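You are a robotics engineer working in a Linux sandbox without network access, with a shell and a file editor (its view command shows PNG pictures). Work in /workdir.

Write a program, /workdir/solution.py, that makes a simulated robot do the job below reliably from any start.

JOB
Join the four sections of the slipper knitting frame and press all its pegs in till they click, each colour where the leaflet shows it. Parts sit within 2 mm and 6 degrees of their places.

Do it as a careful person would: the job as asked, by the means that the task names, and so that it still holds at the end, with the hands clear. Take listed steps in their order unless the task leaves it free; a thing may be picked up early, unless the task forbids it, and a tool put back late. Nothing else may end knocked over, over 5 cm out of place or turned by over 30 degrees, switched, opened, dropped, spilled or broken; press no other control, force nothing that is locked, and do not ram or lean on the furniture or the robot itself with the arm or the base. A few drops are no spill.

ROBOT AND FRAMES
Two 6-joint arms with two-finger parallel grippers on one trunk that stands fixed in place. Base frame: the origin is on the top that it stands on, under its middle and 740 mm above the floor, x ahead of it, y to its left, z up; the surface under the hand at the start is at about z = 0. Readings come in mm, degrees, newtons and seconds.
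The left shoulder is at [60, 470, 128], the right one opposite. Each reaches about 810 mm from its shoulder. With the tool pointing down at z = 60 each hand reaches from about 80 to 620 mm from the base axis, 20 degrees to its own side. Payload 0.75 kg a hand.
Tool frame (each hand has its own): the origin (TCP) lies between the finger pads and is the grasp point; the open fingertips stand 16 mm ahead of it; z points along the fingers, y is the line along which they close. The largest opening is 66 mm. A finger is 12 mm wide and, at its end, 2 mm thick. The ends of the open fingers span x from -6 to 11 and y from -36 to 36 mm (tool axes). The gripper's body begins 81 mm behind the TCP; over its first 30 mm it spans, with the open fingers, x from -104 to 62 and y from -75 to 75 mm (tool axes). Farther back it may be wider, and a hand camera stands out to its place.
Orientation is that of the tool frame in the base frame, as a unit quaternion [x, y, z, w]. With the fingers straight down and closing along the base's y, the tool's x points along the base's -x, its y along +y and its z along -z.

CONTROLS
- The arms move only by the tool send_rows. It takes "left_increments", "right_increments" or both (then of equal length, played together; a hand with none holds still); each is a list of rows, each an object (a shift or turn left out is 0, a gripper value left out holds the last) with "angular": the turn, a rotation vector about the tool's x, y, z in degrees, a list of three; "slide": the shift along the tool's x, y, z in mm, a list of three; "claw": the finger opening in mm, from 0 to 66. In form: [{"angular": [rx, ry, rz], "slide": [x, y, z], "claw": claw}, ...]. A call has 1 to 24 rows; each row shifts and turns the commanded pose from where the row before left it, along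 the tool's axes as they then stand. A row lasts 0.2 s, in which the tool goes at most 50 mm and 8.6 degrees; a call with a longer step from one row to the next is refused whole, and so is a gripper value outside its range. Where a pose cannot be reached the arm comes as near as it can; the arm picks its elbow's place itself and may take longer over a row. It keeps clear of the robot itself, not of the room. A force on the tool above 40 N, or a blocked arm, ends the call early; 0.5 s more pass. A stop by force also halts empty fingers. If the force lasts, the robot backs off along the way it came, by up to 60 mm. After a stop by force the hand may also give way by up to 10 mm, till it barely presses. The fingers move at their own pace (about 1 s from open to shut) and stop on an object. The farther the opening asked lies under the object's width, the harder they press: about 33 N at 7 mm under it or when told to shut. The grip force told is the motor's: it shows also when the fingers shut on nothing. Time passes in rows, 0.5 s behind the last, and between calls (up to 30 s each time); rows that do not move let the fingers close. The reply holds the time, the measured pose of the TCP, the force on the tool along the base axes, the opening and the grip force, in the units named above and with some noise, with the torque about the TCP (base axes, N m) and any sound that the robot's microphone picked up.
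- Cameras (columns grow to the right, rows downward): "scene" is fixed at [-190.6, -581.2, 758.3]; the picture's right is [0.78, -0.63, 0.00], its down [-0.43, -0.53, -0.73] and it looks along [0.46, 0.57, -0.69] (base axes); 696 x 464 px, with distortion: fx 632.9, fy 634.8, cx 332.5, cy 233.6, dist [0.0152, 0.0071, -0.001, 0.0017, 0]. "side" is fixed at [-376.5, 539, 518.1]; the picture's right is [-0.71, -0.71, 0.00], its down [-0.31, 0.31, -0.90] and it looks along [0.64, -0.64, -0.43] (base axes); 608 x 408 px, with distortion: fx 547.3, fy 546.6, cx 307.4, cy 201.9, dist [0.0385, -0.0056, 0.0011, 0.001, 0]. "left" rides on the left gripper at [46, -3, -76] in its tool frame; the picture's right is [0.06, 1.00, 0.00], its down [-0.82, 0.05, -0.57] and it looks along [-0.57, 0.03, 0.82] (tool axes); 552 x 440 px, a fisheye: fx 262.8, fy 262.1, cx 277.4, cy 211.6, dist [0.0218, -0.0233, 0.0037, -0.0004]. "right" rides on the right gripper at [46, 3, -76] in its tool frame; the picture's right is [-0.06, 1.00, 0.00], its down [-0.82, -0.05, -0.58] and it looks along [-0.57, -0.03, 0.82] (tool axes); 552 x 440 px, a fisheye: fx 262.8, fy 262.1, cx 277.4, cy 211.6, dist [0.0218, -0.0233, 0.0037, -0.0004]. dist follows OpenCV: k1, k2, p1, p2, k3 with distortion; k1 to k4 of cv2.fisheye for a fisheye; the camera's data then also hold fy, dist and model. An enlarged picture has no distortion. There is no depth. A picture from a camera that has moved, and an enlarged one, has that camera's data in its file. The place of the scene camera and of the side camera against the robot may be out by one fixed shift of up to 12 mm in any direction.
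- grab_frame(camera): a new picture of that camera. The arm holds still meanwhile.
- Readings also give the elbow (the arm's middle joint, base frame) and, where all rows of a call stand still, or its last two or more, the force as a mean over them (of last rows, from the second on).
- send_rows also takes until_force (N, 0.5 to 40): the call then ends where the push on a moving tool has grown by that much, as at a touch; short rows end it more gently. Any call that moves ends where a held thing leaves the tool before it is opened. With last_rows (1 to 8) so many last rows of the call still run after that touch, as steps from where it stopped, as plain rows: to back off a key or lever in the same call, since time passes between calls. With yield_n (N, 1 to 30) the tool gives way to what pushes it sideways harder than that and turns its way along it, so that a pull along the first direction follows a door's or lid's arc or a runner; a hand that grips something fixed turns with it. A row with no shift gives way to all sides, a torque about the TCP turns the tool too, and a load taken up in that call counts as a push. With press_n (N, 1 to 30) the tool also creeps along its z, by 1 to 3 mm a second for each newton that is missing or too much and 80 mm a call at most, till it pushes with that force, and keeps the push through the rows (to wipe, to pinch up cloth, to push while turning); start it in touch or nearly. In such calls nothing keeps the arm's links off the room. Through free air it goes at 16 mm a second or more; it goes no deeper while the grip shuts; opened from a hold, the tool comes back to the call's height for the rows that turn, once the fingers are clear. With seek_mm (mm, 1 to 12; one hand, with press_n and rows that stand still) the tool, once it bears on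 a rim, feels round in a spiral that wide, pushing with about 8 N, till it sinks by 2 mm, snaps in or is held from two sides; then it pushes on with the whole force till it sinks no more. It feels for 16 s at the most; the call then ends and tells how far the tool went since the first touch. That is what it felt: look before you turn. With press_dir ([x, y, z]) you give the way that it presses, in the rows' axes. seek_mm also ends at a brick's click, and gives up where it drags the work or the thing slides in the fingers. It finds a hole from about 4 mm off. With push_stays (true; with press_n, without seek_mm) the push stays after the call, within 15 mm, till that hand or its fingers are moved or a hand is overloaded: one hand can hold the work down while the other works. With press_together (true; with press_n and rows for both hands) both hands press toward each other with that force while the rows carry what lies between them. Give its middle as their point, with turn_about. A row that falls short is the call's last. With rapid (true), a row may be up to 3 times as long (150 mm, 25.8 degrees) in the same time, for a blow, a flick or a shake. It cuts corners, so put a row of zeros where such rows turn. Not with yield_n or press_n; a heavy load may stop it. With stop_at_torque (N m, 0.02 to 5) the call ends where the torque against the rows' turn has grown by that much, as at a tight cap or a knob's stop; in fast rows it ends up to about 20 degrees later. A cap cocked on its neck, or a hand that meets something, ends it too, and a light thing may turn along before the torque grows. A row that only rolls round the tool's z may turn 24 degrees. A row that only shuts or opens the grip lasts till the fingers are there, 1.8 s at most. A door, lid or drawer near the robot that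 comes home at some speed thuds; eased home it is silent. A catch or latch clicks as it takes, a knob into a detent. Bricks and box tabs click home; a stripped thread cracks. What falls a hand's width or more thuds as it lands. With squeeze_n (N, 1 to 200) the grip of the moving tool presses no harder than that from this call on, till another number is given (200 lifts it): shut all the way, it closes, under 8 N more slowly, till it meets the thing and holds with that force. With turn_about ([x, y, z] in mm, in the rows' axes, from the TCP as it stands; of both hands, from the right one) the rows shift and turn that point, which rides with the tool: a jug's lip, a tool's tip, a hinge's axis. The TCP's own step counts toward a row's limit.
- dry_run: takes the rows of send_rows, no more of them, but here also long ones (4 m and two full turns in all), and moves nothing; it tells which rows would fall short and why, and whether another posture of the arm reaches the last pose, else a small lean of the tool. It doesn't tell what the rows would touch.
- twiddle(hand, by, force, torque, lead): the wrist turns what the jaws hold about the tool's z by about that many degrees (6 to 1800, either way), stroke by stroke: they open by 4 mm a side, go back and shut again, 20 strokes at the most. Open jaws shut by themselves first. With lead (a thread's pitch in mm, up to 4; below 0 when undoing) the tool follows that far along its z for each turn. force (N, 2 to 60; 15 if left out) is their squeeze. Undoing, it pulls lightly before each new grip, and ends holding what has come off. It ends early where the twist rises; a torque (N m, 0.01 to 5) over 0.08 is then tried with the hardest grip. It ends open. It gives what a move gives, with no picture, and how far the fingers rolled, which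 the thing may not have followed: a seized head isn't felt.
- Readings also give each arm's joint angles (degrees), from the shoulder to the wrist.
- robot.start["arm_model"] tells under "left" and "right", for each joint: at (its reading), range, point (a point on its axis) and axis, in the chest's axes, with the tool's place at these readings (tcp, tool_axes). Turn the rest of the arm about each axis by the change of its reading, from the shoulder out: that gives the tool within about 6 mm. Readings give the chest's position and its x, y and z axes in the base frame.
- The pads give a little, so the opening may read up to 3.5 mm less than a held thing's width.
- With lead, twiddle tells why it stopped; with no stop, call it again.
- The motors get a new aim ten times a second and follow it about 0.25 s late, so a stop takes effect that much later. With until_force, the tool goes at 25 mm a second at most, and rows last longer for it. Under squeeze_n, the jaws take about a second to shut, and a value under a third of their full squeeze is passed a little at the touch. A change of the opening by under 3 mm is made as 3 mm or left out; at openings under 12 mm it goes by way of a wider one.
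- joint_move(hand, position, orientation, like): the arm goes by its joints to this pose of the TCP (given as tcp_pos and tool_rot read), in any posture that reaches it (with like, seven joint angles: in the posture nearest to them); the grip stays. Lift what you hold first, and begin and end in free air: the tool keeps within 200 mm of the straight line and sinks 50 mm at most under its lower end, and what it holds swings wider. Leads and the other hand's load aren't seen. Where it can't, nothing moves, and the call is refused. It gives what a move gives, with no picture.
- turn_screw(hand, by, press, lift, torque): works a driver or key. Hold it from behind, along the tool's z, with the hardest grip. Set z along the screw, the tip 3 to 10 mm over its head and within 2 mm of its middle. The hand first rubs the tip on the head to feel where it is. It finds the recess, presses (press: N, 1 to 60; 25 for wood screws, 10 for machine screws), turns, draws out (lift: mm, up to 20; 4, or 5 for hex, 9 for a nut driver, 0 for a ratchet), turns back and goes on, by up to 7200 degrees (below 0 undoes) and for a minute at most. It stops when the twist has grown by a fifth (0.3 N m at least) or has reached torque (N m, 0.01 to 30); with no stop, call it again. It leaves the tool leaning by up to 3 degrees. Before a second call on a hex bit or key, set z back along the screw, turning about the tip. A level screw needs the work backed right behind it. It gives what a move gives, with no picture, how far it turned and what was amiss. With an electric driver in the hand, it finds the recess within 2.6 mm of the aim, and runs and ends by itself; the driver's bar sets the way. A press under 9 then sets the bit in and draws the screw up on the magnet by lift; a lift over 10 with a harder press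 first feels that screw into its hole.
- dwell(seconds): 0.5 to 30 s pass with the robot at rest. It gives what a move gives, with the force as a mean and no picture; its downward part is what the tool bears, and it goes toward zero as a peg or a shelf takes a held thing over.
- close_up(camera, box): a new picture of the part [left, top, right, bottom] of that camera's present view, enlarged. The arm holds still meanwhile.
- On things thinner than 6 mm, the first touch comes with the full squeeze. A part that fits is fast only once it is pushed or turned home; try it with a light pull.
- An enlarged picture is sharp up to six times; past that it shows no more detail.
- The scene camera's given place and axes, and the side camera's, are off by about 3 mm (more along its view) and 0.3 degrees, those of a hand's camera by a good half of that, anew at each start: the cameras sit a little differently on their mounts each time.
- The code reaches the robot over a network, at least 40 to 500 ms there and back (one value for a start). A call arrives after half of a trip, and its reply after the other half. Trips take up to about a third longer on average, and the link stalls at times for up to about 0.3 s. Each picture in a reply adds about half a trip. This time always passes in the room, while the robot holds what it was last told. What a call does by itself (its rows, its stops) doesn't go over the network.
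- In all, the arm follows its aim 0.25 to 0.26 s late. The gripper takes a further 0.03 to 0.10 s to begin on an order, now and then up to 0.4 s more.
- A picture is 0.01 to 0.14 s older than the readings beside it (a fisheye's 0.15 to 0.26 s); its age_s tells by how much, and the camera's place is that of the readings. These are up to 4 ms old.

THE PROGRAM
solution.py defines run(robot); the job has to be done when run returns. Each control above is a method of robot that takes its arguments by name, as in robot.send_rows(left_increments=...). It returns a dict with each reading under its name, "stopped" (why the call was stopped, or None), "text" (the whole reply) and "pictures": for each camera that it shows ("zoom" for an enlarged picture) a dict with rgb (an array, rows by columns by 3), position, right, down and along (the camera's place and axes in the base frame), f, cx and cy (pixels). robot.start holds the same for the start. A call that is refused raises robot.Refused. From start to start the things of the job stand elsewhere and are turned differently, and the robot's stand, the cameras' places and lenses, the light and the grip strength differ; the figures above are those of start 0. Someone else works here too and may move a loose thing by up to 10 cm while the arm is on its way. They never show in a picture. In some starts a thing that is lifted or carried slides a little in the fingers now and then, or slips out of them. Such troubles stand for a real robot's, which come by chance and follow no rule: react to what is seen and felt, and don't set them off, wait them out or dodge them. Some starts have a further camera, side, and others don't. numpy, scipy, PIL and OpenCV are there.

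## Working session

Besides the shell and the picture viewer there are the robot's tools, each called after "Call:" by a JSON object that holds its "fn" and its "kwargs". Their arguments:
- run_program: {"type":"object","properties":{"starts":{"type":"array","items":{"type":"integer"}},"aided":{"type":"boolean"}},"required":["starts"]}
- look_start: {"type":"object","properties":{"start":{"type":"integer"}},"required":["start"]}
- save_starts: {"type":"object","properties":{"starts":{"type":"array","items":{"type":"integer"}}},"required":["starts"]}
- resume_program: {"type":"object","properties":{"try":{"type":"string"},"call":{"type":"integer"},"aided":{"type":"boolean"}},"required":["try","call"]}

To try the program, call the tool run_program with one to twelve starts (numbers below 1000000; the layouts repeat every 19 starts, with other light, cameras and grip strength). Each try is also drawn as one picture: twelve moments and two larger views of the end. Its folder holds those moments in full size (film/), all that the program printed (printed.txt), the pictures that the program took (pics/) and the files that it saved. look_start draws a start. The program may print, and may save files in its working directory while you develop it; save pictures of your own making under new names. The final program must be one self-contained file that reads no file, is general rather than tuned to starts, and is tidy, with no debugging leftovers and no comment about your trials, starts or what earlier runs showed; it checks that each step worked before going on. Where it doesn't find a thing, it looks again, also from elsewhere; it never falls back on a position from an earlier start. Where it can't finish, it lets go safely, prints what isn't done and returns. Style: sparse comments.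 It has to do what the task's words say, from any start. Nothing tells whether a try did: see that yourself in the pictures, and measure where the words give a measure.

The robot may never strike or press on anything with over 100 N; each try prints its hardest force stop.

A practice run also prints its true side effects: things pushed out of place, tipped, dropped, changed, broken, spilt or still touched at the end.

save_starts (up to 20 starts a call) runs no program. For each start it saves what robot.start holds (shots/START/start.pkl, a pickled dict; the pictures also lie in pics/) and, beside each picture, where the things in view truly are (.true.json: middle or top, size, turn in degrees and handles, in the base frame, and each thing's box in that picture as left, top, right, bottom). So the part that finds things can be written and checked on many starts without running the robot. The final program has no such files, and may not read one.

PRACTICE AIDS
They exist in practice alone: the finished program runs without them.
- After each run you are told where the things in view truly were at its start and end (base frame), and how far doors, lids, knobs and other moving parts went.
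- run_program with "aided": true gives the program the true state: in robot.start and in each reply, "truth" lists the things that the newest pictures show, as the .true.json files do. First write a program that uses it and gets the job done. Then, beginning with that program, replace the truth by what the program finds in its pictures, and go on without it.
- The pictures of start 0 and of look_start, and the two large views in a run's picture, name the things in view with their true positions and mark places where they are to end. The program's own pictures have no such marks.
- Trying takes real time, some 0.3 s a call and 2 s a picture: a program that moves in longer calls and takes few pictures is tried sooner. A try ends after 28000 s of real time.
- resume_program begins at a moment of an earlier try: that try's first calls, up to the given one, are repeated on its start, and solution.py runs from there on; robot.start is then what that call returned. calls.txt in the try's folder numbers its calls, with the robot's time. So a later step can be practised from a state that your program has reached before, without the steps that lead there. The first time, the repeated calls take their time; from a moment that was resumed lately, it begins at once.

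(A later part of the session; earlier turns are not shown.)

```bash
cd /workdir && cat src/a_geo.py src/b_shapes.py src/c_arm.py
```

```text
"""Builds the slipper knitting frame: joins its four sections, then presses in the thirteen pegs.

All places are in the work mat's frame (origin on the table under its middle, x towards the
leaflet, z up), in millimetres. Poses are 4 x 4 matrices.
"""
from copy import copy
from functools import lru_cache
from itertools import product
from operator import itemgetter

import cv2
import numpy as np
from scipy.optimize import linprog

UP = np.array([0.0, 0.0, 1.0])
DEG = np.pi / 180
by_score = itemgetter(0)


# ---------------------------------------------------------------- geometry

def unit(v):
    return v / (np.linalg.norm(v, axis=-1, keepdims=True) + 1e-12)


def turn(axis, angle):
    """Rotation about x, y or z (0, 1, 2); the angle may be an array."""
    c, s = np.cos(angle), np.sin(angle)
    i, j = (axis + 1) % 3, (axis + 2) % 3
    R = np.zeros(np.shape(c) + (3, 3))
    R[..., axis, axis] = 1
    R[..., i, i], R[..., i, j], R[..., j, i], R[..., j, j] = c, -s, s, c
    return R


def rotation(v):
    return cv2.Rodrigues(np.array(v, float))[0]


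def rotvec(R):
    v = np.array([R[2, 1] - R[1, 2], R[0, 2] - R[2, 0], R[1, 0] - R[0, 1]]) / 2
    angle = np.arctan2(np.linalg.norm(v), (np.trace(R) - 1) / 2)
    return unit(v) * angle if angle < 3 else cv2.Rodrigues(np.ascontiguousarray(R))[0].ravel()


def pose(R, p):
    M = np.zeros(np.broadcast_shapes(np.shape(R)[:-2], np.shape(p)[:-1]) + (4, 4))
    M[..., :3, :3], M[..., :3, 3], M[..., 3, 3] = R, p, 1
    return M


def shift(x=0.0, y=0.0, z=0.0):
    return pose(np.eye(3), [x, y, z])


def planar(x, y, z, degrees):
    return pose(turn(2, degrees * DEG), [x, y, z])


def inv(M):
    return np.linalg.inv(M)


def apply(M, points):
    return np.asarray(points, float) @ M[:3, :3].T + M[:3, 3]


def apply_all(poses, points):
    return points @ poses[:, :3, :3].transpose(0, 2, 1) + poses[:, None, :3, 3]


def nudge(M, x):
    return M @ pose(rotation(x[3:6]), x[:3])


def offset(A, B):
    """The nudge that takes A to B."""
    D = inv(A) @ B
    return np.r_[D[:3, 3], rotvec(D[:3, :3])]


def heading(v):
    return np.arctan2(v[1], v[0]) / DEG


def wrap(degrees):
    return (degrees + 180) % 360 - 180


def pointing(yaw, tilt=0.0, lean=0.0):
    """Tool pointing down; its camera is on the side away from yaw, and rises with tilt."""
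    return turn(2, yaw * DEG) @ np.diag([-1.0, 1, -1]) @ turn(0, lean * DEG) @ turn(1, tilt * DEG)


def grid(*axes):
    return [a.ravel() for a in np.meshgrid(*axes, indexing='ij')]


def jacobian(function, x, step):
    value = function(x)
    columns = [(function(x + step * e) - value) / step for e in np.eye(len(x))]
    return value, np.stack(columns, -1)


# ---------------------------------------------------------------- pictures

@lru_cache(2)
def filtered(picture):
    """A picture without its grain: as it is, and split into brightness and colour."""
    smooth = cv2.GaussianBlur(picture.rgb.astype(np.float32), (0, 0), 0.9)
    grey = smooth.mean(2, keepdims=True)
    return smooth, np.concatenate([grey, 1.5 * (smooth - grey)], 2)


class Picture:
    def __init__(self, data):
        self.data, self.rgb = data, data['rgb']
        self.model = data.get('model')
        self.focal = np.array([data['f'], data.get('fy', data['f'])])
        self.centre = np.array([data['cx'], data['cy']])
        u, _, v = np.linalg.svd(np.array([data['right'], data['down'], data['along']], float).T)
        self.told = pose(u @ v, data['position'])
        self.camera = self.told
        self.size = np.array(self.rgb.shape[1::-1])
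        self.cover = np.full(self.rgb.shape[:2], -np.inf, np.float32)

    @property
    def smooth(self):
        return filtered(self)[0]

    @property
    def channels(self):
        return filtered(self)[1]

    def pixels(self, X):
        """Pixels of points given in the camera's frame."""
        xy, z = X[..., :2], X[..., 2:]
        if self.model == 'fisheye':
            r = np.linalg.norm(xy, axis=-1, keepdims=True) + 1e-12
            t = np.minimum(np.arctan2(r, z), 1.6)
            xy = xy / r * t * np.polyval(np.r_[self.data['dist'][::-1], 1], t * t)
        else:
            xy = xy / np.maximum(z, 1e-3)
        if self.model == 'radial':
            k1, k2, p1, p2, k3 = self.data['dist']
            a, b = np.clip(xy[..., :1], -2, 2), np.clip(xy[..., 1:], -2, 2)
            r2 = a * a + b * b
            xy = xy * np.polyval([k3, k2, k1, 1], r2) + np.concatenate(
                [2 * p1 * a * b + p2 * (r2 + 2 * a * a), p1 * (r2 + 2 * b * b) + 2 * p2 * a * b], -1)
        return xy * self.focal + self.centre

    def project(self, points):
        return self.pixels(apply(inv(self.camera), points))

    def shows(self, uv, z):
        """Whether points of height z at these pixels are in view and not hidden."""
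        cell = np.clip(uv, 0, self.size - 1).astype(int)
        return ((uv > 3) & (uv < self.size - 4)).all(-1) & (z > self.cover[cell[..., 1], cell[..., 0]])

    def sees(self, points):
        return self.shows(self.project(points), points[..., 2])

    def hide(self, solids, margin):
        """Leaves out what lies behind and below these convex clouds of points."""
        cover, pad = np.full_like(self.cover, -np.inf), np.array(grid(*[(-margin, margin)] * 3)).T
        for solid in sorted(solids, key=lambda solid: solid[:, 2].max()):
            X = apply(inv(self.camera), (solid[:, None] + pad).reshape(-1, 3))
            if X[:, 2].max() > 5:
                hull = cv2.convexHull(np.clip(self.pixels(X), -9e3, 9e3).astype(np.int32))
                cv2.fillConvexPoly(cover, hull, float(solid[:, 2].max()))
        self.cover = np.maximum(self.cover, cover)

    def behind(self, parts):
        """The same picture without what the racks and these parts hide."""
        picture = copy(self)
        picture.hide(MAT.rack_tops + [piece for part in parts for piece in part.pieces()], 0.8)
        return picture

    def sample(self, image, uv):
        uv = np.clip(uv, -1e4, 1e4).astype(np.float32)
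        return cv2.remap(image, uv[..., 0], uv[..., 1], cv2.INTER_LINEAR,
                         borderMode=cv2.BORDER_REPLICATE)

    def edges(self, uv, normals, reach):
        """Distance along each normal to the best edge within reach, and that edge's strength."""
        steps = np.arange(-reach - 1, reach + 1.01)
        line = uv[:, None] + steps[:, None] * normals[:, None]
        along = normals[:, None, ::-1] * [-1, 1]
        profile = sum(self.sample(self.channels, line + k * along) for k in (-1.2, 0, 1.2)) / 3
        g = np.linalg.norm(np.diff(profile, axis=1), axis=2)
        g /= 2 * np.sqrt(profile[..., 0].mean(1, keepdims=True) + 4)
        at = steps[1:-2] + 0.5
        peak = (g[:, 1:-1] >= g[:, :-2]) & (g[:, 1:-1] > g[:, 2:])
        score = peak * np.sqrt(g[:, 1:-1]) * np.exp(-(at / reach) ** 2)
        k, i = score.argmax(1), np.arange(len(uv))
        a, b, c = g[i, k], g[i, k + 1], g[i, k + 2]
        fine = np.clip(0.5 * (a - c) / np.minimum(a - 2 * b + c, -1e-6), -0.5, 0.5)
        return at[k] + fine, np.where(score.max(1) > 0, b, 0)

    def outline(self, shape, M):
        """The shape's visible edges at M: their points on it, pixels, normals and weights."""
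        local = inv(self.camera) @ M
        points, tangents, weights = shape.contour(inv(local)[:3, 3])
        uv = self.pixels(apply(local, points))
        along = unit(self.pixels(apply(local, points + 0.05 * tangents)) - uv)
        ok = (weights > 0) & self.shows(uv, apply(M, points)[:, 2])
        return points[ok], uv[ok], along[ok, ::-1] * [-1, 1], weights[ok]

    def snap(self, shape, M, pivot, play=7.5, swing=10):
        """The pose near M, slid and turned about the pivot on the table, that lies best on edges."""
        points, uv, normals, weights = (column[::2] for column in self.outline(shape, M))
        if len(uv) < 10:
            return M
        x, y, yaw = grid(*[np.linspace(-play, play, 11)] * 2, np.linspace(-swing, swing, 9))
        poses = pose(turn(2, yaw * DEG), np.c_[x, y, 0 * x] + pivot) @ shift(*-pivot) @ M
        uv = self.pixels(apply_all(inv(self.camera) @ poses, points))
        across = normals * self.focal / np.linalg.norm(pivot - self.camera[:3, 3])
        a, b = (self.sample(self.channels, uv + k * across) for k in (1, -1))
        step = np.linalg.norm(a - b, axis=2) / np.sqrt(a[..., 0] + b[..., 0] + 8)
        return poses[((step / (step + 1.5)) @ weights).argmax()]

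    def fit(self, shape, M, spread, reaches=(12, 8, 6, 4, 3, 2, 2), about=None):
        """Moves the shape till its edges lie on the picture's.

        spread is how far each nudge of the first guess may be off. Gives the pose, the share
        of the edges that were found, and the information that they hold about a nudge.
        """
        about = M if about is None else about
        prior = np.diag(1 / np.array(spread, float) ** 2)
        view = inv(self.camera)
        for reach in reaches:
            points, uv, normals, weights = self.outline(shape, M)
            if len(uv) < 20:
                return M, 0.0, np.zeros((6, 6))
            distance, strength = self.edges(uv, normals, reach)
            found = uv + distance[:, None] * normals
            trust = np.clip((strength - 0.05) / 0.15, 0, 1)
            scale = 0.3 * reach
            for _ in range(3):
                miss, J = jacobian(
                    lambda x: ((self.pixels(apply(view @ nudge(M, x), points)) - found)
                               * normals).sum(1), np.zeros(6), 1e-4)
                w = weights * trust / (1 + (miss / scale) ** 2) ** 2 / max(1, scale) ** 2
                information = J.T @ (J * w[:, None])
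                M = nudge(M, -np.linalg.solve(information + prior,
                                              J.T @ (w * miss) + prior @ offset(about, M)))
        share = np.average((np.abs(miss) < 1) * trust, weights=weights)
        return M, share, information


# ---------------------------------------------------------------- the kit's shapes

MAT_HALF, MAT_TOP, RACK_HEIGHT = np.array([117.5, 327.3]), 8.0, 10.5
RACKS = [(62.2, 165, 11.3, 106.3, 6), (62.2, -165, 11.3, 106.3, 6), (-20, -255, 11.3, 11.3, 1)]
LEAFLET = 165.0
THICK, RING, HALF_STRAIGHT, STEM, PEG_RADIUS = 18.0, 36.0, 28.0, 11.0, 6.0


def arc(radius, first, last, count, x=0.0):
    t = np.linspace(first, last, count) * DEG
    return list(zip(x + radius * np.cos(t), radius * np.sin(t)))


def box(a, b):
    return np.array([(a, -b), (a, b), (-a, b), (-a, -b)], float)


def at_height(xy, z):
    return np.c_[xy, np.zeros(len(xy)) + z]


def along_polygon(corners, step):
    """Evenly spread points of a counter-clockwise polygon, with tangents and outward normals."""
    sides = np.roll(corners, -1, 0) - corners
    counts = np.maximum(1, np.round(np.linalg.norm(sides, axis=1) / step)).astype(int)
    points = [a + d * (np.arange(n)[:, None] + 0.5) / n for a, d, n in zip(corners, sides, counts)]
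    tangents = np.repeat(unit(sides), counts, 0)
    return np.vstack(points), tangents, tangents[:, ::-1] * [1, -1]


def circles(centres, radius, z, count):
    u = np.array(arc(1, 0, 360, count + 1)[:-1])
    points = (np.reshape(centres, (-1, 1, 2)) + radius * u).reshape(-1, 2)
    return at_height(points, z), at_height(np.tile(u[:, ::-1] * [1, -1], (len(centres), 1)), 0)


class Section:
    """A flat piece with chamfered edges and holes; its origin lies in its underside."""
    chamfer, hole_radius = 0.4, 3.74

    def __init__(self, corners, holes):
        self.corners, self.holes = np.array(corners, float), np.array(holes, float)
        self.rim, self.tangents, self.normals = along_polygon(self.corners, 1.2)
        self.low = self.corners.min(0) - 1
        inside = np.zeros((4 * (self.corners.max(0) - self.low + 1)[::-1]).astype(int), np.uint8)
        cv2.fillPoly(inside, [np.round(64 * (self.corners - self.low)).astype(np.int32)], 1, shift=4)
        self.inside = cv2.erode(inside, np.ones((3, 3)))
        self.middle = np.r_[np.argwhere(inside).mean(0)[::-1] / 4 + self.low, THICK / 2]
        self.solid = np.vstack([at_height(self.rim, 0), at_height(self.rim, THICK)])
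        self.pieces = [self.solid[np.linalg.norm(self.solid[:, :2] - seed, axis=1) < 16]
                       for seed in (self.rim - 10 * self.normals)[::10]]

    def covers(self, xy):
        cell = np.round(4 * (xy - self.low)).astype(int)
        cell = np.clip(cell, 0, np.array(self.inside.shape[::-1]) - 1)
        return self.inside[cell[..., 1], cell[..., 0]] > 0

    def hides(self, points, eye):
        rays = eye - points
        k = (np.linspace(0.5, THICK - 0.7, 12) - points[:, 2:]) / rays[:, 2:]
        crossings = points[:, None, :2] + k[..., None] * rays[:, None, :2]
        return ((k > 0) & (k < 1) & self.covers(crossings)).any(1)

    def contour(self, eye):
        c = self.chamfer
        facing = ((eye[:2] - self.rim) * self.normals).sum(1)
        inset = np.where(facing > 0, c / 2, np.where(-facing > eye[2] - THICK, c, 0))
        top = at_height(self.rim - self.normals * inset[:, None], THICK - c + inset)
        inset = np.where(facing > eye[2], c, 0)
        bottom = at_height(self.rim - self.normals * inset[:, None], c - inset)
        holes, round_holes = circles(self.holes, self.hole_radius, THICK - c, 16)
        tangents = at_height(self.tangents, 0)
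        weights = np.r_[np.where(facing > 0, 0.3, 1), (facing > 0) & ~self.hides(bottom, eye),
                        np.ones(len(holes))]
        return np.vstack([top, bottom, holes]), np.vstack([tangents, tangents, round_holes]), weights


def straight_section():
    half = [(28, -11.1), (28, -4.5), (20.87, -7.15), (20.87, 7.15), (28, 4.5), (28, 11.1)]
    return Section(half + [(-x, -y) for x, y in half], [(13.04, 0), (-13.04, 0)])


def end_section(lug):
    """Half a ring round the origin on the side of +x; its tenons point along -x."""
    def tenon(y):
        return [(0, y + 3.75), (-7.0, y + 6.4), (-7.0, y - 6.4), (0, y - 3.75)]
    outer, holes = arc(47, -90, 90, 70), arc(36.09, -67.44, 67.44, 4)
    if lug:
        outer = arc(47, -90, -11, 30) + arc(8.98, -90, 90, 16, 61.92) + arc(47, 11, 90, 30)
        holes.append((62.04, 0))
    return Section(outer + tenon(RING) + arc(24.87, 90, -90, 40) + tenon(-RING), holes)


class Peg:
    """A turned peg along z, with its origin at the tip of the stem."""

    def __init__(self, length):
        self.length = n = length
        self.profile = np.array([(0, 0), (2.4, 0), (3.52, 1.17), (3.52, 11), (6, 11.01),
                                 (6, 13.1), (4.6, 15.15), (4.6, n - 7), (6, n - 5),
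                                 (6, n - 2), (4, n), (0, n + 1e-6)])
        self.sides = np.diff(self.profile, axis=0)
        self.normals = unit(self.sides[:, ::-1] * [1, -1])
        self.middle = np.array([0, 0, (n + 5) / 2])
        self.solid = np.vstack([circles([(0, 0)], self.radius(z), z, 12)[0]
                                for z in np.linspace(0.01, n - 0.01, 30)])
< truncated lines 357-494 >
class Setback(Exception):
    """A step did not work out and has to be tried afresh."""


class Stopped(Setback):
    """A move ended early, by force or because the held part left the fingers."""


def finger_outline(opening, sides, depths, across=(0, 1), out=(0, 1)):
    """Points of the fingers' sections at these distances behind their tips."""
    side, d, across, out = grid(sides, depths, across, out)
    taper = np.minimum(d, 62)
    low, high = -1.7 - 0.17 * taper, 8.6 + 0.28 * taper
    return np.c_[low + across * (high - low), side * (opening / 2 + out * (2 + 0.32 * taper)), TIP - d]


class Linkage:
    """Waist, shoulder, elbow and a spherical wrist; all angles are zero with the arm upright."""

    def __init__(self, model, chest):
        used = [k for k, (low, high) in enumerate(model['range']) if high - low > 10]
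        back, points = np.eye(4), []
        for k in used:
            point = np.array(model['point'][k], float)
            points.append(apply(back, point))
            R = rotation(unit(np.array(model['axis'][k], float)) * -model['at'][k] * DEG)
            back = back @ pose(R, point - R @ point)
        self.shoulder = points[1] + chest
        self.upper = (points[2] - points[1]) * [1, 0, 1]
        self.fore = points[4][2] - points[2][2]
        self.hand = apply(back, model['tcp'])[2] - points[4][2]

    def chain(self, q):
        waist = turn(2, q[..., 0])
        elbow = self.shoulder + waist @ turn(1, q[..., 1]) @ self.upper
        forearm = waist @ turn(1, q[..., 1] + q[..., 2])
        wrist = elbow + self.fore * forearm[..., 2]
        R = forearm @ turn(2, q[..., 3]) @ turn(1, q[..., 4]) @ turn(2, q[..., 5])
        return waist[..., 1], elbow, forearm, wrist, R

    def forward(self, q):
        *_, wrist, R = self.chain(q)
        return pose(R, wrist + self.hand * R[..., 2])

    def inverse(self, M):
        w = M[..., :3, 3] - self.hand * M[..., :3, 2] - self.shoulder
        a, b, d = np.linalg.norm(self.upper), self.fore, np.linalg.norm(w, axis=-1)
        waist = np.arctan2(w[..., 1], w[..., 0])
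        slope = np.arccos(w[..., 2] / d)
        upper = slope - np.arccos(np.clip((a * a + d * d - b * b) / (2 * a * d), -1, 1))
        fore = slope + np.arccos(np.clip((b * b + d * d - a * a) / (2 * b * d), -1, 1))
        shoulder = upper - np.arctan2(self.upper[0], self.upper[2])
        R = turn(1, -fore) @ turn(2, -waist) @ M[..., :3, :3]
        return np.stack([waist, shoulder, fore - shoulder, np.arctan2(R[..., 1, 2], R[..., 0, 2]),
                         np.arccos(np.clip(R[..., 2, 2], -1, 1)),
                         np.arctan2(R[..., 2, 1], -R[..., 2, 0])], -1)

    def axes(self, q):
        """Each joint's axis and a point on it."""
        pitch, elbow, forearm, wrist, R = self.chain(q)
        wrist_pitch = (forearm @ turn(2, q[..., 3]))[..., 1]
        axes = np.stack([0 * pitch + UP, pitch, pitch, forearm[..., 2], wrist_pitch, R[..., 2]], -2)
        shoulder = 0 * elbow + self.shoulder
        return axes, np.stack([shoulder, shoulder, elbow, wrist, wrist, wrist], -2)

    def weight_torques(self, q):
        """Roughly what the arm's own weight puts on each joint, in N m."""
        axes, points = self.axes(q)
        shoulder, elbow, wrist = (points[..., k, :] for k in (1, 2, 3))
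        masses = [(1, 0.79, 0.26 * shoulder + 0.74 * elbow), (2, 0.73, 0.37 * elbow + 0.63 * wrist),
                  (5, 0.71, wrist + self.chain(q)[4] @ np.array([-22.0, 0, 98]))]
        return sum((np.arange(6) <= last)
                   * (np.cross(centre[..., None, :] - points, -9.81e-3 * kg * UP) * axes).sum(-1)
                   for last, kg, centre in masses)


class Arm:
    """One arm, with a model of how its true pose differs from the one that it reads."""

    # Base pose, joint offsets, joint flex per N m, camera mount.
    SPREAD = np.r_[20, 20, 3, np.array([0.5, 0.5, 1.5, 1, 3, 3, 3, 3, 3]) * DEG,
                   np.array([0.01, 0.2, 0.3, 0.5, 0.5, 0.5]) * DEG, 1.7, 1.7, 2.2, [0.2 * DEG] * 3]

    def __init__(self, robot, side, base):
        self.robot, self.side, self.reply = robot, side, robot.start
        self.links = Linkage(robot.start['arm_model'][side], robot.start['chest position'])
        self.first_base, self.errors, self.sightings = base, np.zeros(24), []
        self.aim, self.strained, self.clicks = self.joints(), False, 0
        self.mount = inv(self.read_pose()) @ Picture(robot.start['pictures'][side]).told
        self.pictures_taken = 1
        self.shoulder = apply(base, self.links.shoulder)

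    def reading(self, name):
        return np.array(self.reply[f'{self.side}_{name}'], float)

    def read_pose(self):
        *v, w = unit(self.reading('tool_rot'))
        R = rotation(2 * np.arctan2(np.linalg.norm(v), w) * unit(np.array(v)))
        return pose(R, self.reading('tcp_pos'))

    def joints(self):
        return self.links.inverse(self.read_pose())

    def bend(self, q, errors):
        return errors[6:12] + errors[12:18] * (self.links.weight_torques(q) - [0, 5, 3, 0, 0, 0])

    def true_pose(self, q, errors=None):
        errors = self.errors if errors is None else errors
        return nudge(self.first_base, errors) @ self.links.forward(q + self.bend(q, errors))

    def camera_pose(self, q, errors=None):
        errors = self.errors if errors is None else errors
        return self.true_pose(q, errors) @ nudge(self.mount, errors[18:])

    def joints_for(self, M):
        q = self.links.inverse(inv(nudge(self.first_base, self.errors)) @ M)
        return q - self.bend(q - self.bend(q, self.errors), self.errors)

    def pose(self):
        return self.true_pose(self.joints())

    def margin(self, M):
        """How far the nearest joint is from its limit at these tool poses, in degrees."""
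        q = self.joints_for(M)
        bent = q[..., 2] - np.arctan2(self.links.upper[0], self.links.upper[2]) - 22 * DEG
        return np.minimum(np.minimum(q - JOINT_LOW, JOINT_HIGH - q).min(-1), bent) / DEG

    # ------------------------------------------------------------ motion

    def play(self, rows):
        self.reply = self.robot.send_rows(**{self.side + '_increments': rows})
        self.clicks += any(sound in str(self.reply.get('heard')) for sound in ('snap', 'click'))
        if self.reply['stopped']:
            self.aim = self.joints()
            raise Stopped(self.reply['stopped'])

    def send(self, aims, claw=None):
        """Plays rows that take the motors' aim through these joint angles."""
        rows, last = [], self.links.forward(self.aim)
        for M in self.links.forward(np.array(aims)):
            x = offset(last, M)
            count = int(max(np.linalg.norm(x[:3]) / 48, np.linalg.norm(x[3:]) / (8.3 * DEG))) + 1
            for between in [nudge(last, x * k / count) for k in range(1, count + 1)]:
                x = offset(last, between)
                rows.append({'slide': x[:3].tolist(), 'angular': (x[3:] / DEG).tolist()})
                last = between
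        if claw is not None:
            rows[0]['claw'] = float(claw)
        self.aim = aims[-1]
        for k in range(0, len(rows), 24):
            self.play(rows[k:k + 24])

    def drive(self, goals, rest=2, claw=None):
        """Takes the joints through these readings; each aim leads its joint by the friction."""
        q, lead, aims = self.joints(), np.zeros(6), []
        if not self.strained:
            self.aim = (self.aim + q) / 2
        self.strained = False
        for goal in goals:
            lead = np.where(np.abs(goal - q) > 0.03 * DEG, np.sign(goal - q) * SLACK, lead)
            aims.append(goal + lead)
            q = goal
        self.send(aims + aims[-1:] * rest + [q], claw)

    def follow(self, poses, **options):
        self.drive(self.joints_for(np.array(poses)), **options)

    def path(self, A, B, step=30.0):
        """Poses on the straight line from A to B, turned as the joints would turn them."""
        qa, qb = self.joints_for(A), self.joints_for(B)
        count = int(max(np.linalg.norm(B[:3, 3] - A[:3, 3]) / step,
                        np.abs(qb - qa).max() / (6.5 * DEG))) + 1
        k = np.arange(1, count + 1)[:, None] / count
        R = self.true_pose(qa + k * (qb - qa))[:, :3, :3]
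        return list(pose(R, A[:3, 3] + k * (B[:3, 3] - A[:3, 3])))

    def move(self, M, step=30.0, **options):
        self.follow(self.path(self.pose(), M, step), **options)

    def settle(self, M, within, tries=4):
        for _ in range(tries):
            if np.linalg.norm(self.pose()[:3, 3] - M[:3, 3]) < within:
                break
            self.follow([M])

    def rates(self, point):
        """How a point of the tool moves and turns for each joint, per radian."""
        q = self.joints()
        base = nudge(self.first_base, self.errors)
        axes, points = self.links.axes(q + self.bend(q, self.errors))
        axes = axes @ base[:3, :3].T
        return np.cross(axes, apply(self.pose(), point) - apply(base, points)).T, axes.T

    def landing(self, point, z):
        """Where a point of the tool comes to the height z if the shoulder alone lowers it."""
        here, velocity = apply(self.pose(), point), self.rates(point)[0][:, 1]
        return here + velocity * (z - here[2]) / velocity[2]

    def trim(self, point, by, twist=None):
        """Shifts a point's landing place a little with the wrist, whose joints stick least."""
        moves, turns = self.rates(point)
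        moves = moves - np.outer(moves[:, 1], moves[2]) / moves[2, 1]
        step = np.zeros(6)
        if twist is None:
            step[3:5] = np.linalg.solve(moves[:2, 3:5], by[:2])
        else:
            step[3:] = np.linalg.solve(np.vstack([moves[:2, 3:], turns[2, 3:]]), np.r_[by[:2], twist])
        self.drive([self.joints() + step.clip(-3 * DEG, 3 * DEG)])

    def sink(self, point, depth):
        """Lowers a point of the tool with the shoulder alone; the other joints stay stuck."""
        step = np.eye(6)[1] * -depth / self.rates(point)[0][2, 1]
        q, count = self.joints(), int(abs(depth) / 2.5) + 1
        self.drive([q + step * k / count for k in range(1, count + 1)])

    def lean_on(self, point, newtons, aside=(0, 0)):
        """Adds a straight downward push at a point of the tool, straining each joint by its load."""
        step = -newtons * 1e-3 * self.rates(point)[0][2] / STIFFNESS
        step += self.joints_for(shift(*aside) @ self.pose()) - self.joints_for(self.pose())
        count, self.strained = int(newtons / 3) + 1, True
        self.send([self.aim + step * min(1, k / count) for k in range(1, count + 3)])

    def set_claw(self, opening):
        self.play([{'claw': float(opening)}])

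    # ------------------------------------------------------------ camera

    def picture(self, points=None):
        """A picture from the hand's camera, enlarged to just hold these points if any are given."""
        if points is None:
            data = self.robot.grab_frame(camera=self.side)['pictures'][self.side]
        else:
            whole = Picture(self.robot.start['pictures'][self.side])
            uv = whole.pixels(apply(inv(self.camera_pose(self.joints())), points))
            half = np.clip(np.ptp(uv, axis=0).max() / 2, 46, whole.size.min() / 2)
            middle = np.clip((uv.min(0) + uv.max(0)) / 2, half, whole.size - half)
            frame = np.r_[middle - half, middle + half].astype(int).tolist()
            data = self.robot.close_up(camera=self.side, box=frame)['pictures']['zoom']
        picture = Picture(data)
        if self.pictures_taken < 20:
            self.pictures_taken += 1
            self.mount = nudge(self.mount, offset(self.mount, inv(self.read_pose()) @ picture.told)
                               / self.pictures_taken)
        picture.joints = self.links.inverse(picture.told @ inv(self.mount))
        self.place(picture)
        self.mask_fingers(picture)
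        keep(self, picture)
        return picture

    def place(self, picture):
        picture.tool = self.true_pose(picture.joints)
        picture.camera = self.camera_pose(picture.joints)

    def mask_fingers(self, picture):
        picture.hide([apply(picture.tool, finger_outline(self.reading('opening'), [side], (d, d + 10)))
                      for side in (1, -1) for d in range(0, 80, 10)], 1.3)
        if picture.model == 'fisheye':
            v, u = np.indices(picture.cover.shape) - picture.centre[::-1, None, None]
            picture.cover[(np.hypot(u, v) > 1.05 * picture.focal[0]) | (v > 0.4 * picture.focal[1])] = np.inf

    def sight_mat(self, picture):
        """Where the camera truly was against the mat, and how sure that is; None if not found."""
        self.place(picture)
        M, reaches = np.eye(4), (8, 6, 4, 3, 2, 2)
        if len(self.sightings) < 4:
            tilts = np.array(grid(*[np.arange(-9, 9.1, 1.2)] * 2, np.arange(-6, 6.1, 2))).T * DEG
            swings = pose(turn(0, tilts[:, 0]) @ turn(1, tilts[:, 1]) @ turn(2, tilts[:, 2]), 0 * tilts)
            M = MAT.search(picture, picture.camera @ swings @ inv(picture.camera), 6)
            reaches = (12, 10) + reaches
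        M, share, information = max(
            (picture.fit(MAT, M @ shift(y=y), (20, 20, 10, 0.05, 0.05, 0.05), reaches)
             for y in ((0, -12, 12) if len(self.sightings) < 8 else (0,))), key=lambda f: f[1])
        log('  mat', self.side, round(share, 2), offset(picture.camera, inv(M) @ picture.camera) / [1, 1, 1, DEG, DEG, DEG])
        if share < 0.55:
            return None
        camera = inv(M) @ picture.camera
        lever = jacobian(lambda x: offset(camera, nudge(np.eye(4), -x) @ camera), np.zeros(6), 1e-4)[1]
        doubt = 2 * lever @ inv(information + 1e-4 * np.eye(6)) @ lever.T
        doubt += np.diag([0.3] * 3 + [0.06 * DEG] * 3) ** 2
        return picture.joints, camera, inv(np.linalg.cholesky(doubt))

    def calibrate(self, pictures, afresh=False):
        """Fits the arm's errors to whole pictures of the mat, with or without the earlier ones."""
        found = [s for s in map(self.sight_mat, pictures) if s is not None]
        if not found:
            return
        self.sightings = found if afresh else self.sightings + found
        q, cameras, scales = (np.array(column) for column in zip(*self.sightings))

        def misses(x):
            D = inv(cameras) @ self.camera_pose(q, x * self.SPREAD)
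            twist = (D[:, [2, 0, 1], [1, 2, 0]] - D[:, [1, 2, 0], [2, 0, 1]]) / 2
            return (scales @ np.c_[D[:, :3, 3], twist][..., None]).ravel()

        x = np.zeros(24)
        for round_ in range(7):
            miss, J = jacobian(misses, x, 1e-4)
            w = np.repeat(1 / (1 + (round_ > 1) * (miss.reshape(-1, 6) ** 2).mean(1) / 4), 6)
            x -= np.linalg.solve(J.T @ (J * w[:, None]) + np.eye(24), J.T @ (w * miss) + x)
        self.errors = x * self.SPREAD
        self.misfit = np.sqrt((miss.reshape(-1, 6) ** 2).mean(1))
```

```bash
cd /workdir && sed -n 100,240p src/b_shapes.py; head -12 src/c_arm.py; cat src/d_room.py
```

```text
        self.length = n = length
        self.profile = np.array([(0, 0), (2.4, 0), (3.52, 1.17), (3.52, 11), (6, 11.01),
                                 (6, 13.1), (4.6, 15.15), (4.6, n - 7), (6, n - 5),
                                 (6, n - 2), (4, n), (0, n + 1e-6)])
        self.sides = np.diff(self.profile, axis=0)
        self.normals = unit(self.sides[:, ::-1] * [1, -1])
        self.middle = np.array([0, 0, (n + 5) / 2])
        self.solid = np.vstack([circles([(0, 0)], self.radius(z), z, 12)[0]
                                for z in np.linspace(0.01, n - 0.01, 30)])
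        self.pieces = [self.solid[k:k + 72] for k in range(0, 360, 60)]

    def radius(self, z):
        return np.interp(z, self.profile[1:-1, 1], self.profile[1:-1, 0], left=-9, right=-9)

    def hides(self, points, eye):
        Q = points[:, None] + unit(eye - points)[:, None] * np.arange(0.8, 45, 0.8)[:, None]
        return (np.hypot(Q[..., 0], Q[..., 1]) < self.radius(Q[..., 2]) - 0.12).any(1)

    def screens(self, points, eye):
        """Whether the lines of sight to these points pass close by the peg."""
        run = (eye - points)[:, :2] * (self.length - points[:, 2:]) / (eye[2] - points[:, 2:])
        k = np.clip(-(points[:, :2] * run).sum(1) / ((run ** 2).sum(1) + 1e-9), 0, 1)
        return np.linalg.norm(points[:, :2] + k[:, None] * run, axis=1) < PEG_RADIUS + 0.8

    def contour(self, eye, creases=False):
        away, azimuth = np.hypot(eye[0], eye[1]) + 1e-9, np.arctan2(eye[1], eye[0])
        points, tangents, seen = [], [], []
        for (r, z), (dr, dz), (nr, nz) in zip(self.profile[1:], self.sides[1:-1], self.normals[1:]):
            graze = (r * nr - nz * (eye[2] - z)) / (nr * away + 1e-12)
            if abs(graze) < 1:
                count = int(np.hypot(dr, dz) / 0.8) + 1
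                k = (np.arange(count) + 0.5) / count
                for side in (1, -1):
                    a = azimuth + side * np.arccos(graze)
                    u = np.array([np.cos(a), np.sin(a)])
                    points.append(at_height((r + k * dr)[:, None] * u, z + k * dz))
                    tangents.append(np.tile(-side * unit(np.r_[dr * u, dz]), (count, 1)))
                    seen.append(np.ones(count, bool))
        ring, round_ring = circles([(0, 0)], 1, 0, 36)
        for j, (r, z) in enumerate(self.profile[1:-1]):
            (dr0, dz0), (dr1, dz1) = self.sides[j:j + 2]
            if dr0 * dz1 > dz0 * dr1:
                below, above = (nr * (ring @ eye - r) + nz * (eye[2] - z) > 0
                                for nr, nz in self.normals[j:j + 2])
                points.append(r * ring + z * UP)
                tangents.append(round_ring * np.where(below, 1, -1)[:, None])
                seen.append(below | above if creases else below != above)
        seen = np.concatenate(seen)
        points, tangents = np.vstack(points)[seen], np.vstack(tangents)[seen]
        return points, tangents, 1.0 * ~self.hides(points, eye)


class Stretch:
    """A peg between two heights; its creases show only from close by."""

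    def __init__(self, peg, low=STEM, high=np.inf, creases=False):
        self.peg, self.low, self.high, self.creases = peg, low, high, creases

    def contour(self, eye):
        points, tangents, weights = self.peg.contour(eye, self.creases)
        keep = (points[:, 2] > self.low) & (points[:, 2] < self.high)
        return points[keep], tangents[keep], weights[keep]


class Joined:
    """Some of the parts of a frame, with the edges left out that the others touch or hide."""

    def __init__(self, members, frame, M):
        self.places = {part: inv(M) @ part.pose for part in frame}
        self.members = members

    def contour(self, eye):
        found = []
        for part in self.members:
            M, shape = self.places[part], Stretch(part.shape, high=24) if part.is_peg else part.shape
            points, tangents, weights = shape.contour(apply(inv(M), eye))
            found.append((apply(M, points), tangents @ M[:3, :3].T, weights, np.full(len(points), part)))
        points, tangents, weights, owners = (np.concatenate(column) for column in zip(*found))
        beside = points + 2.5 * np.cross(tangents, UP)
        of_section = np.array([not part.is_peg for part in owners])
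        for other, M in self.places.items():
            local, view = apply(inv(M), points), apply(inv(M), eye)
            if other.is_peg:
                hidden = other.shape.screens(local, view)
            else:
                hidden = of_section & (other.shape.hides(local, view)
                                       | other.shape.covers(apply(inv(M), beside)[:, :2]))
            weights = weights * (~hidden | (owners == other))
        return points, tangents, weights


class Mat:
    """The felt's border and the wooden racks on it."""

    def __init__(self):
        self.border = along_polygon(box(*MAT_HALF), 6.5)
        racks = [along_polygon(box(a, b) + (x, y), 5.6) for x, y, a, b, _ in RACKS]
        self.racks = [np.vstack(column) for column in zip(*racks)]
        self.holes = [(x, y + 38 * (k - (n - 1) / 2)) for x, y, _, _, n in RACKS for k in range(n)]
        self.rack_tops = [at_height(box(a, b / n) + (x, y + b / n * (2 * k + 1 - n)), MAT_TOP + RACK_HEIGHT)
                          for x, y, a, b, n in RACKS for k in range(n)]

    def contour(self, eye):
        rim, tangents, normals = self.racks
        facing = ((eye[:2] - rim) * normals).sum(1) > 0
        holes, round_holes = circles(self.holes, 3.3, MAT_TOP + RACK_HEIGHT, 8)
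        points = [at_height(self.border[0], MAT_TOP),
                  at_height(rim, MAT_TOP + RACK_HEIGHT * ~facing), holes]
        tangents = [at_height(self.border[1], 0), at_height(tangents, 0), round_holes]
        weights = np.r_[np.ones(len(points[0])), np.where(facing, 0.4, 1), np.ones(len(holes))]
        return np.vstack(points), np.vstack(tangents), weights

    def search(self, picture, guesses, margin):
        """Of many poses of the mat, the one with dark felt inside and light things around it."""
        rim, normals = (np.vstack([self.border[k], self.racks[k] * (1 - k)])[::2] for k in (0, 2))
        sides = [at_height(rim + k * margin * normals, MAT_TOP) for k in (1, -1)]
        grey = cv2.GaussianBlur(picture.channels[..., 0], (0, 0), 1.5)
        local = inv(picture.camera) @ guesses
        uv = [picture.pixels(apply_all(local, side)) for side in sides]
        step = picture.sample(grey, uv[0]) - picture.sample(grey, uv[1])
        score = (np.clip(step, -50, 50) * picture.shows(uv[0], 0) * picture.shows(uv[1], 0)).sum(1)
        return guesses[score.argmax()]


MAT = Mat()
SHAPES = {'lugged': end_section(True), 'plain': end_section(False), 'straight': straight_section(),
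          'white': Peg(45), 'orange': Peg(45), 'yellow': Peg(33)}
KIT = {'lugged': 1, 'plain': 1, 'straight': 2, 'white': 8, 'orange': 4, 'yellow': 1}


def locate_mat(picture):
    """The mat's pose in the robot's base frame, from a fixed camera."""
    x, y, yaw = grid(np.arange(170, 430, 8), np.arange(-200, 201, 8), np.arange(-12, 13, 3))
    M = MAT.search(picture, pose(turn(2, yaw * DEG), np.c_[x, y, 0 * x]), 8)
    M, share, _ = picture.fit(MAT, M, (10, 10, 0.1, 1e-3, 1e-3, 0.05), (8, 6, 4, 3, 2))
    return M, share


# ---------------------------------------------------------------- arms

SLACK = np.array([0.25, 0.55, 0.34, 0.11, 0.11, 0.3]) * DEG
STIFFNESS = np.array([3.5, 3.5, 3.8, 1.0, 1.8, 1.0]) / DEG
JOINT_LOW = np.array([-150, -95, 8, -135, 18, -168]) * DEG
JOINT_HIGH = np.array([150, 66, 165, 135, 120, 168]) * DEG
SIGHT = np.array([-np.sin(7 * DEG), 0, np.cos(7 * DEG)])
TIP = 16.0




# ---------------------------------------------------------------- what is in the way

def block(x, y, z, step):
    """Points on the faces of a box given by its three ranges."""
    ranges = np.array([x, y, z], float)
    points = np.array(grid(*[np.linspace(a, b, int((b - a) / step) + 2) for a, b in ranges])).T
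    return points[np.isclose(points[..., None], ranges).any((1, 2))]


GRIPPER_BODY = np.vstack([block((-32, 32), (-77, 77), (-98, -66), 9),
                          block((30, 63), (-13, 13), (-92, -68), 9),
                          block((-105, -30), (-25, 25), (-127, -80), 9),
                          block((-42, 42), (-42, 42), (-230, -100), 25)])


def finger_points(opening):
    return finger_outline(opening, (-1, 1), [0, 2, 4, 7, 10, 14, 18, 24, 30, 38, 46, 55, 65, 75],
                          np.linspace(0, 1, 7), (0, 0.5, 1))


class Part:
    def __init__(self, kind, M, share=1.0):
        self.kind, self.pose, self.share = kind, M, share
        self.fitted, self.clicked, self.failures = False, False, 0
        self.grasp = self.held = None

    @property
    def shape(self):
        return SHAPES[self.kind]

    @property
    def is_peg(self):
        return isinstance(self.shape, Peg)

    @property
    def middle(self):
        return apply(self.pose, self.shape.middle)

    def solid(self):
        return apply(self.pose, self.shape.solid)

    def pieces(self):
        return [apply(self.pose, piece) for piece in self.shape.pieces]

    def gap(self):
        """How far it seems to float above the table, mat or racks."""
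        solid = self.solid()
        return (solid[:, 2] - BARE.under(solid, -3)).min()


class Relief:
    """A height map of the table with the racks and some parts, plus posts and the leaflet."""
    LOW, CELLS = np.array([-420, -620]), (800, 1240)

    def __init__(self, parts=(), posts=(), leaflet=1e4, blocks=()):
        self.posts, self.leaflet, self.widened = posts, leaflet, {}
        blocks = [*blocks, (box(*MAT_HALF), MAT_TOP)]
        blocks += [(box(a, b) + (x, y), MAT_TOP + RACK_HEIGHT) for x, y, a, b, _ in RACKS]
        for part in parts:
            if part.is_peg:
                blocks += [(cv2.convexHull(np.float32(piece[:, :2]))[:, 0], piece[:, 2].max())
                           for piece in part.pieces()]
            else:
                blocks.append((apply(part.pose, at_height(part.shape.corners, THICK / 2))[:, :2],
                               part.solid()[:, 2].max()))
        self.height = np.zeros(self.CELLS[::-1], np.float32)
        for corners, z in sorted(blocks, key=lambda block: block[1]):
            cv2.fillPoly(self.height, [np.int32(np.round(16 * (corners - self.LOW)))], float(z), shift=4)

    def under(self, points, margin=0):
        """The greatest height within the margin of each point; the least if the margin is below 0."""
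        if margin not in self.widened:
            disc = cv2.getStructuringElement(cv2.MORPH_ELLIPSE, (2 * abs(margin) + 1,) * 2)
            self.widened[margin] = (cv2.erode if margin < 0 else cv2.dilate)(self.height, disc)
        cell = np.clip(np.round(points[..., :2] - self.LOW).astype(int), 0, np.array(self.CELLS) - 1)
        return self.widened[margin][cell[..., 1], cell[..., 0]]

    def room(self, points, margin):
        """The least free space under or beside these points."""
        z = points[..., 2]
        free = np.minimum(z - self.under(points, margin),
                          np.maximum(self.leaflet + 0.47 * z - points[..., 0], z - 270))
        for (x, y), radius, top in self.posts:
            beside = np.hypot(points[..., 0] - x, points[..., 1] - y) - radius
            free = np.minimum(free, np.maximum(beside, z - top))
        return free.min(-1)

    def hand_room(self, M, opening):
        return min(self.room(apply(M, GRIPPER_BODY), 6), self.room(apply(M, finger_points(opening)), 3))
```

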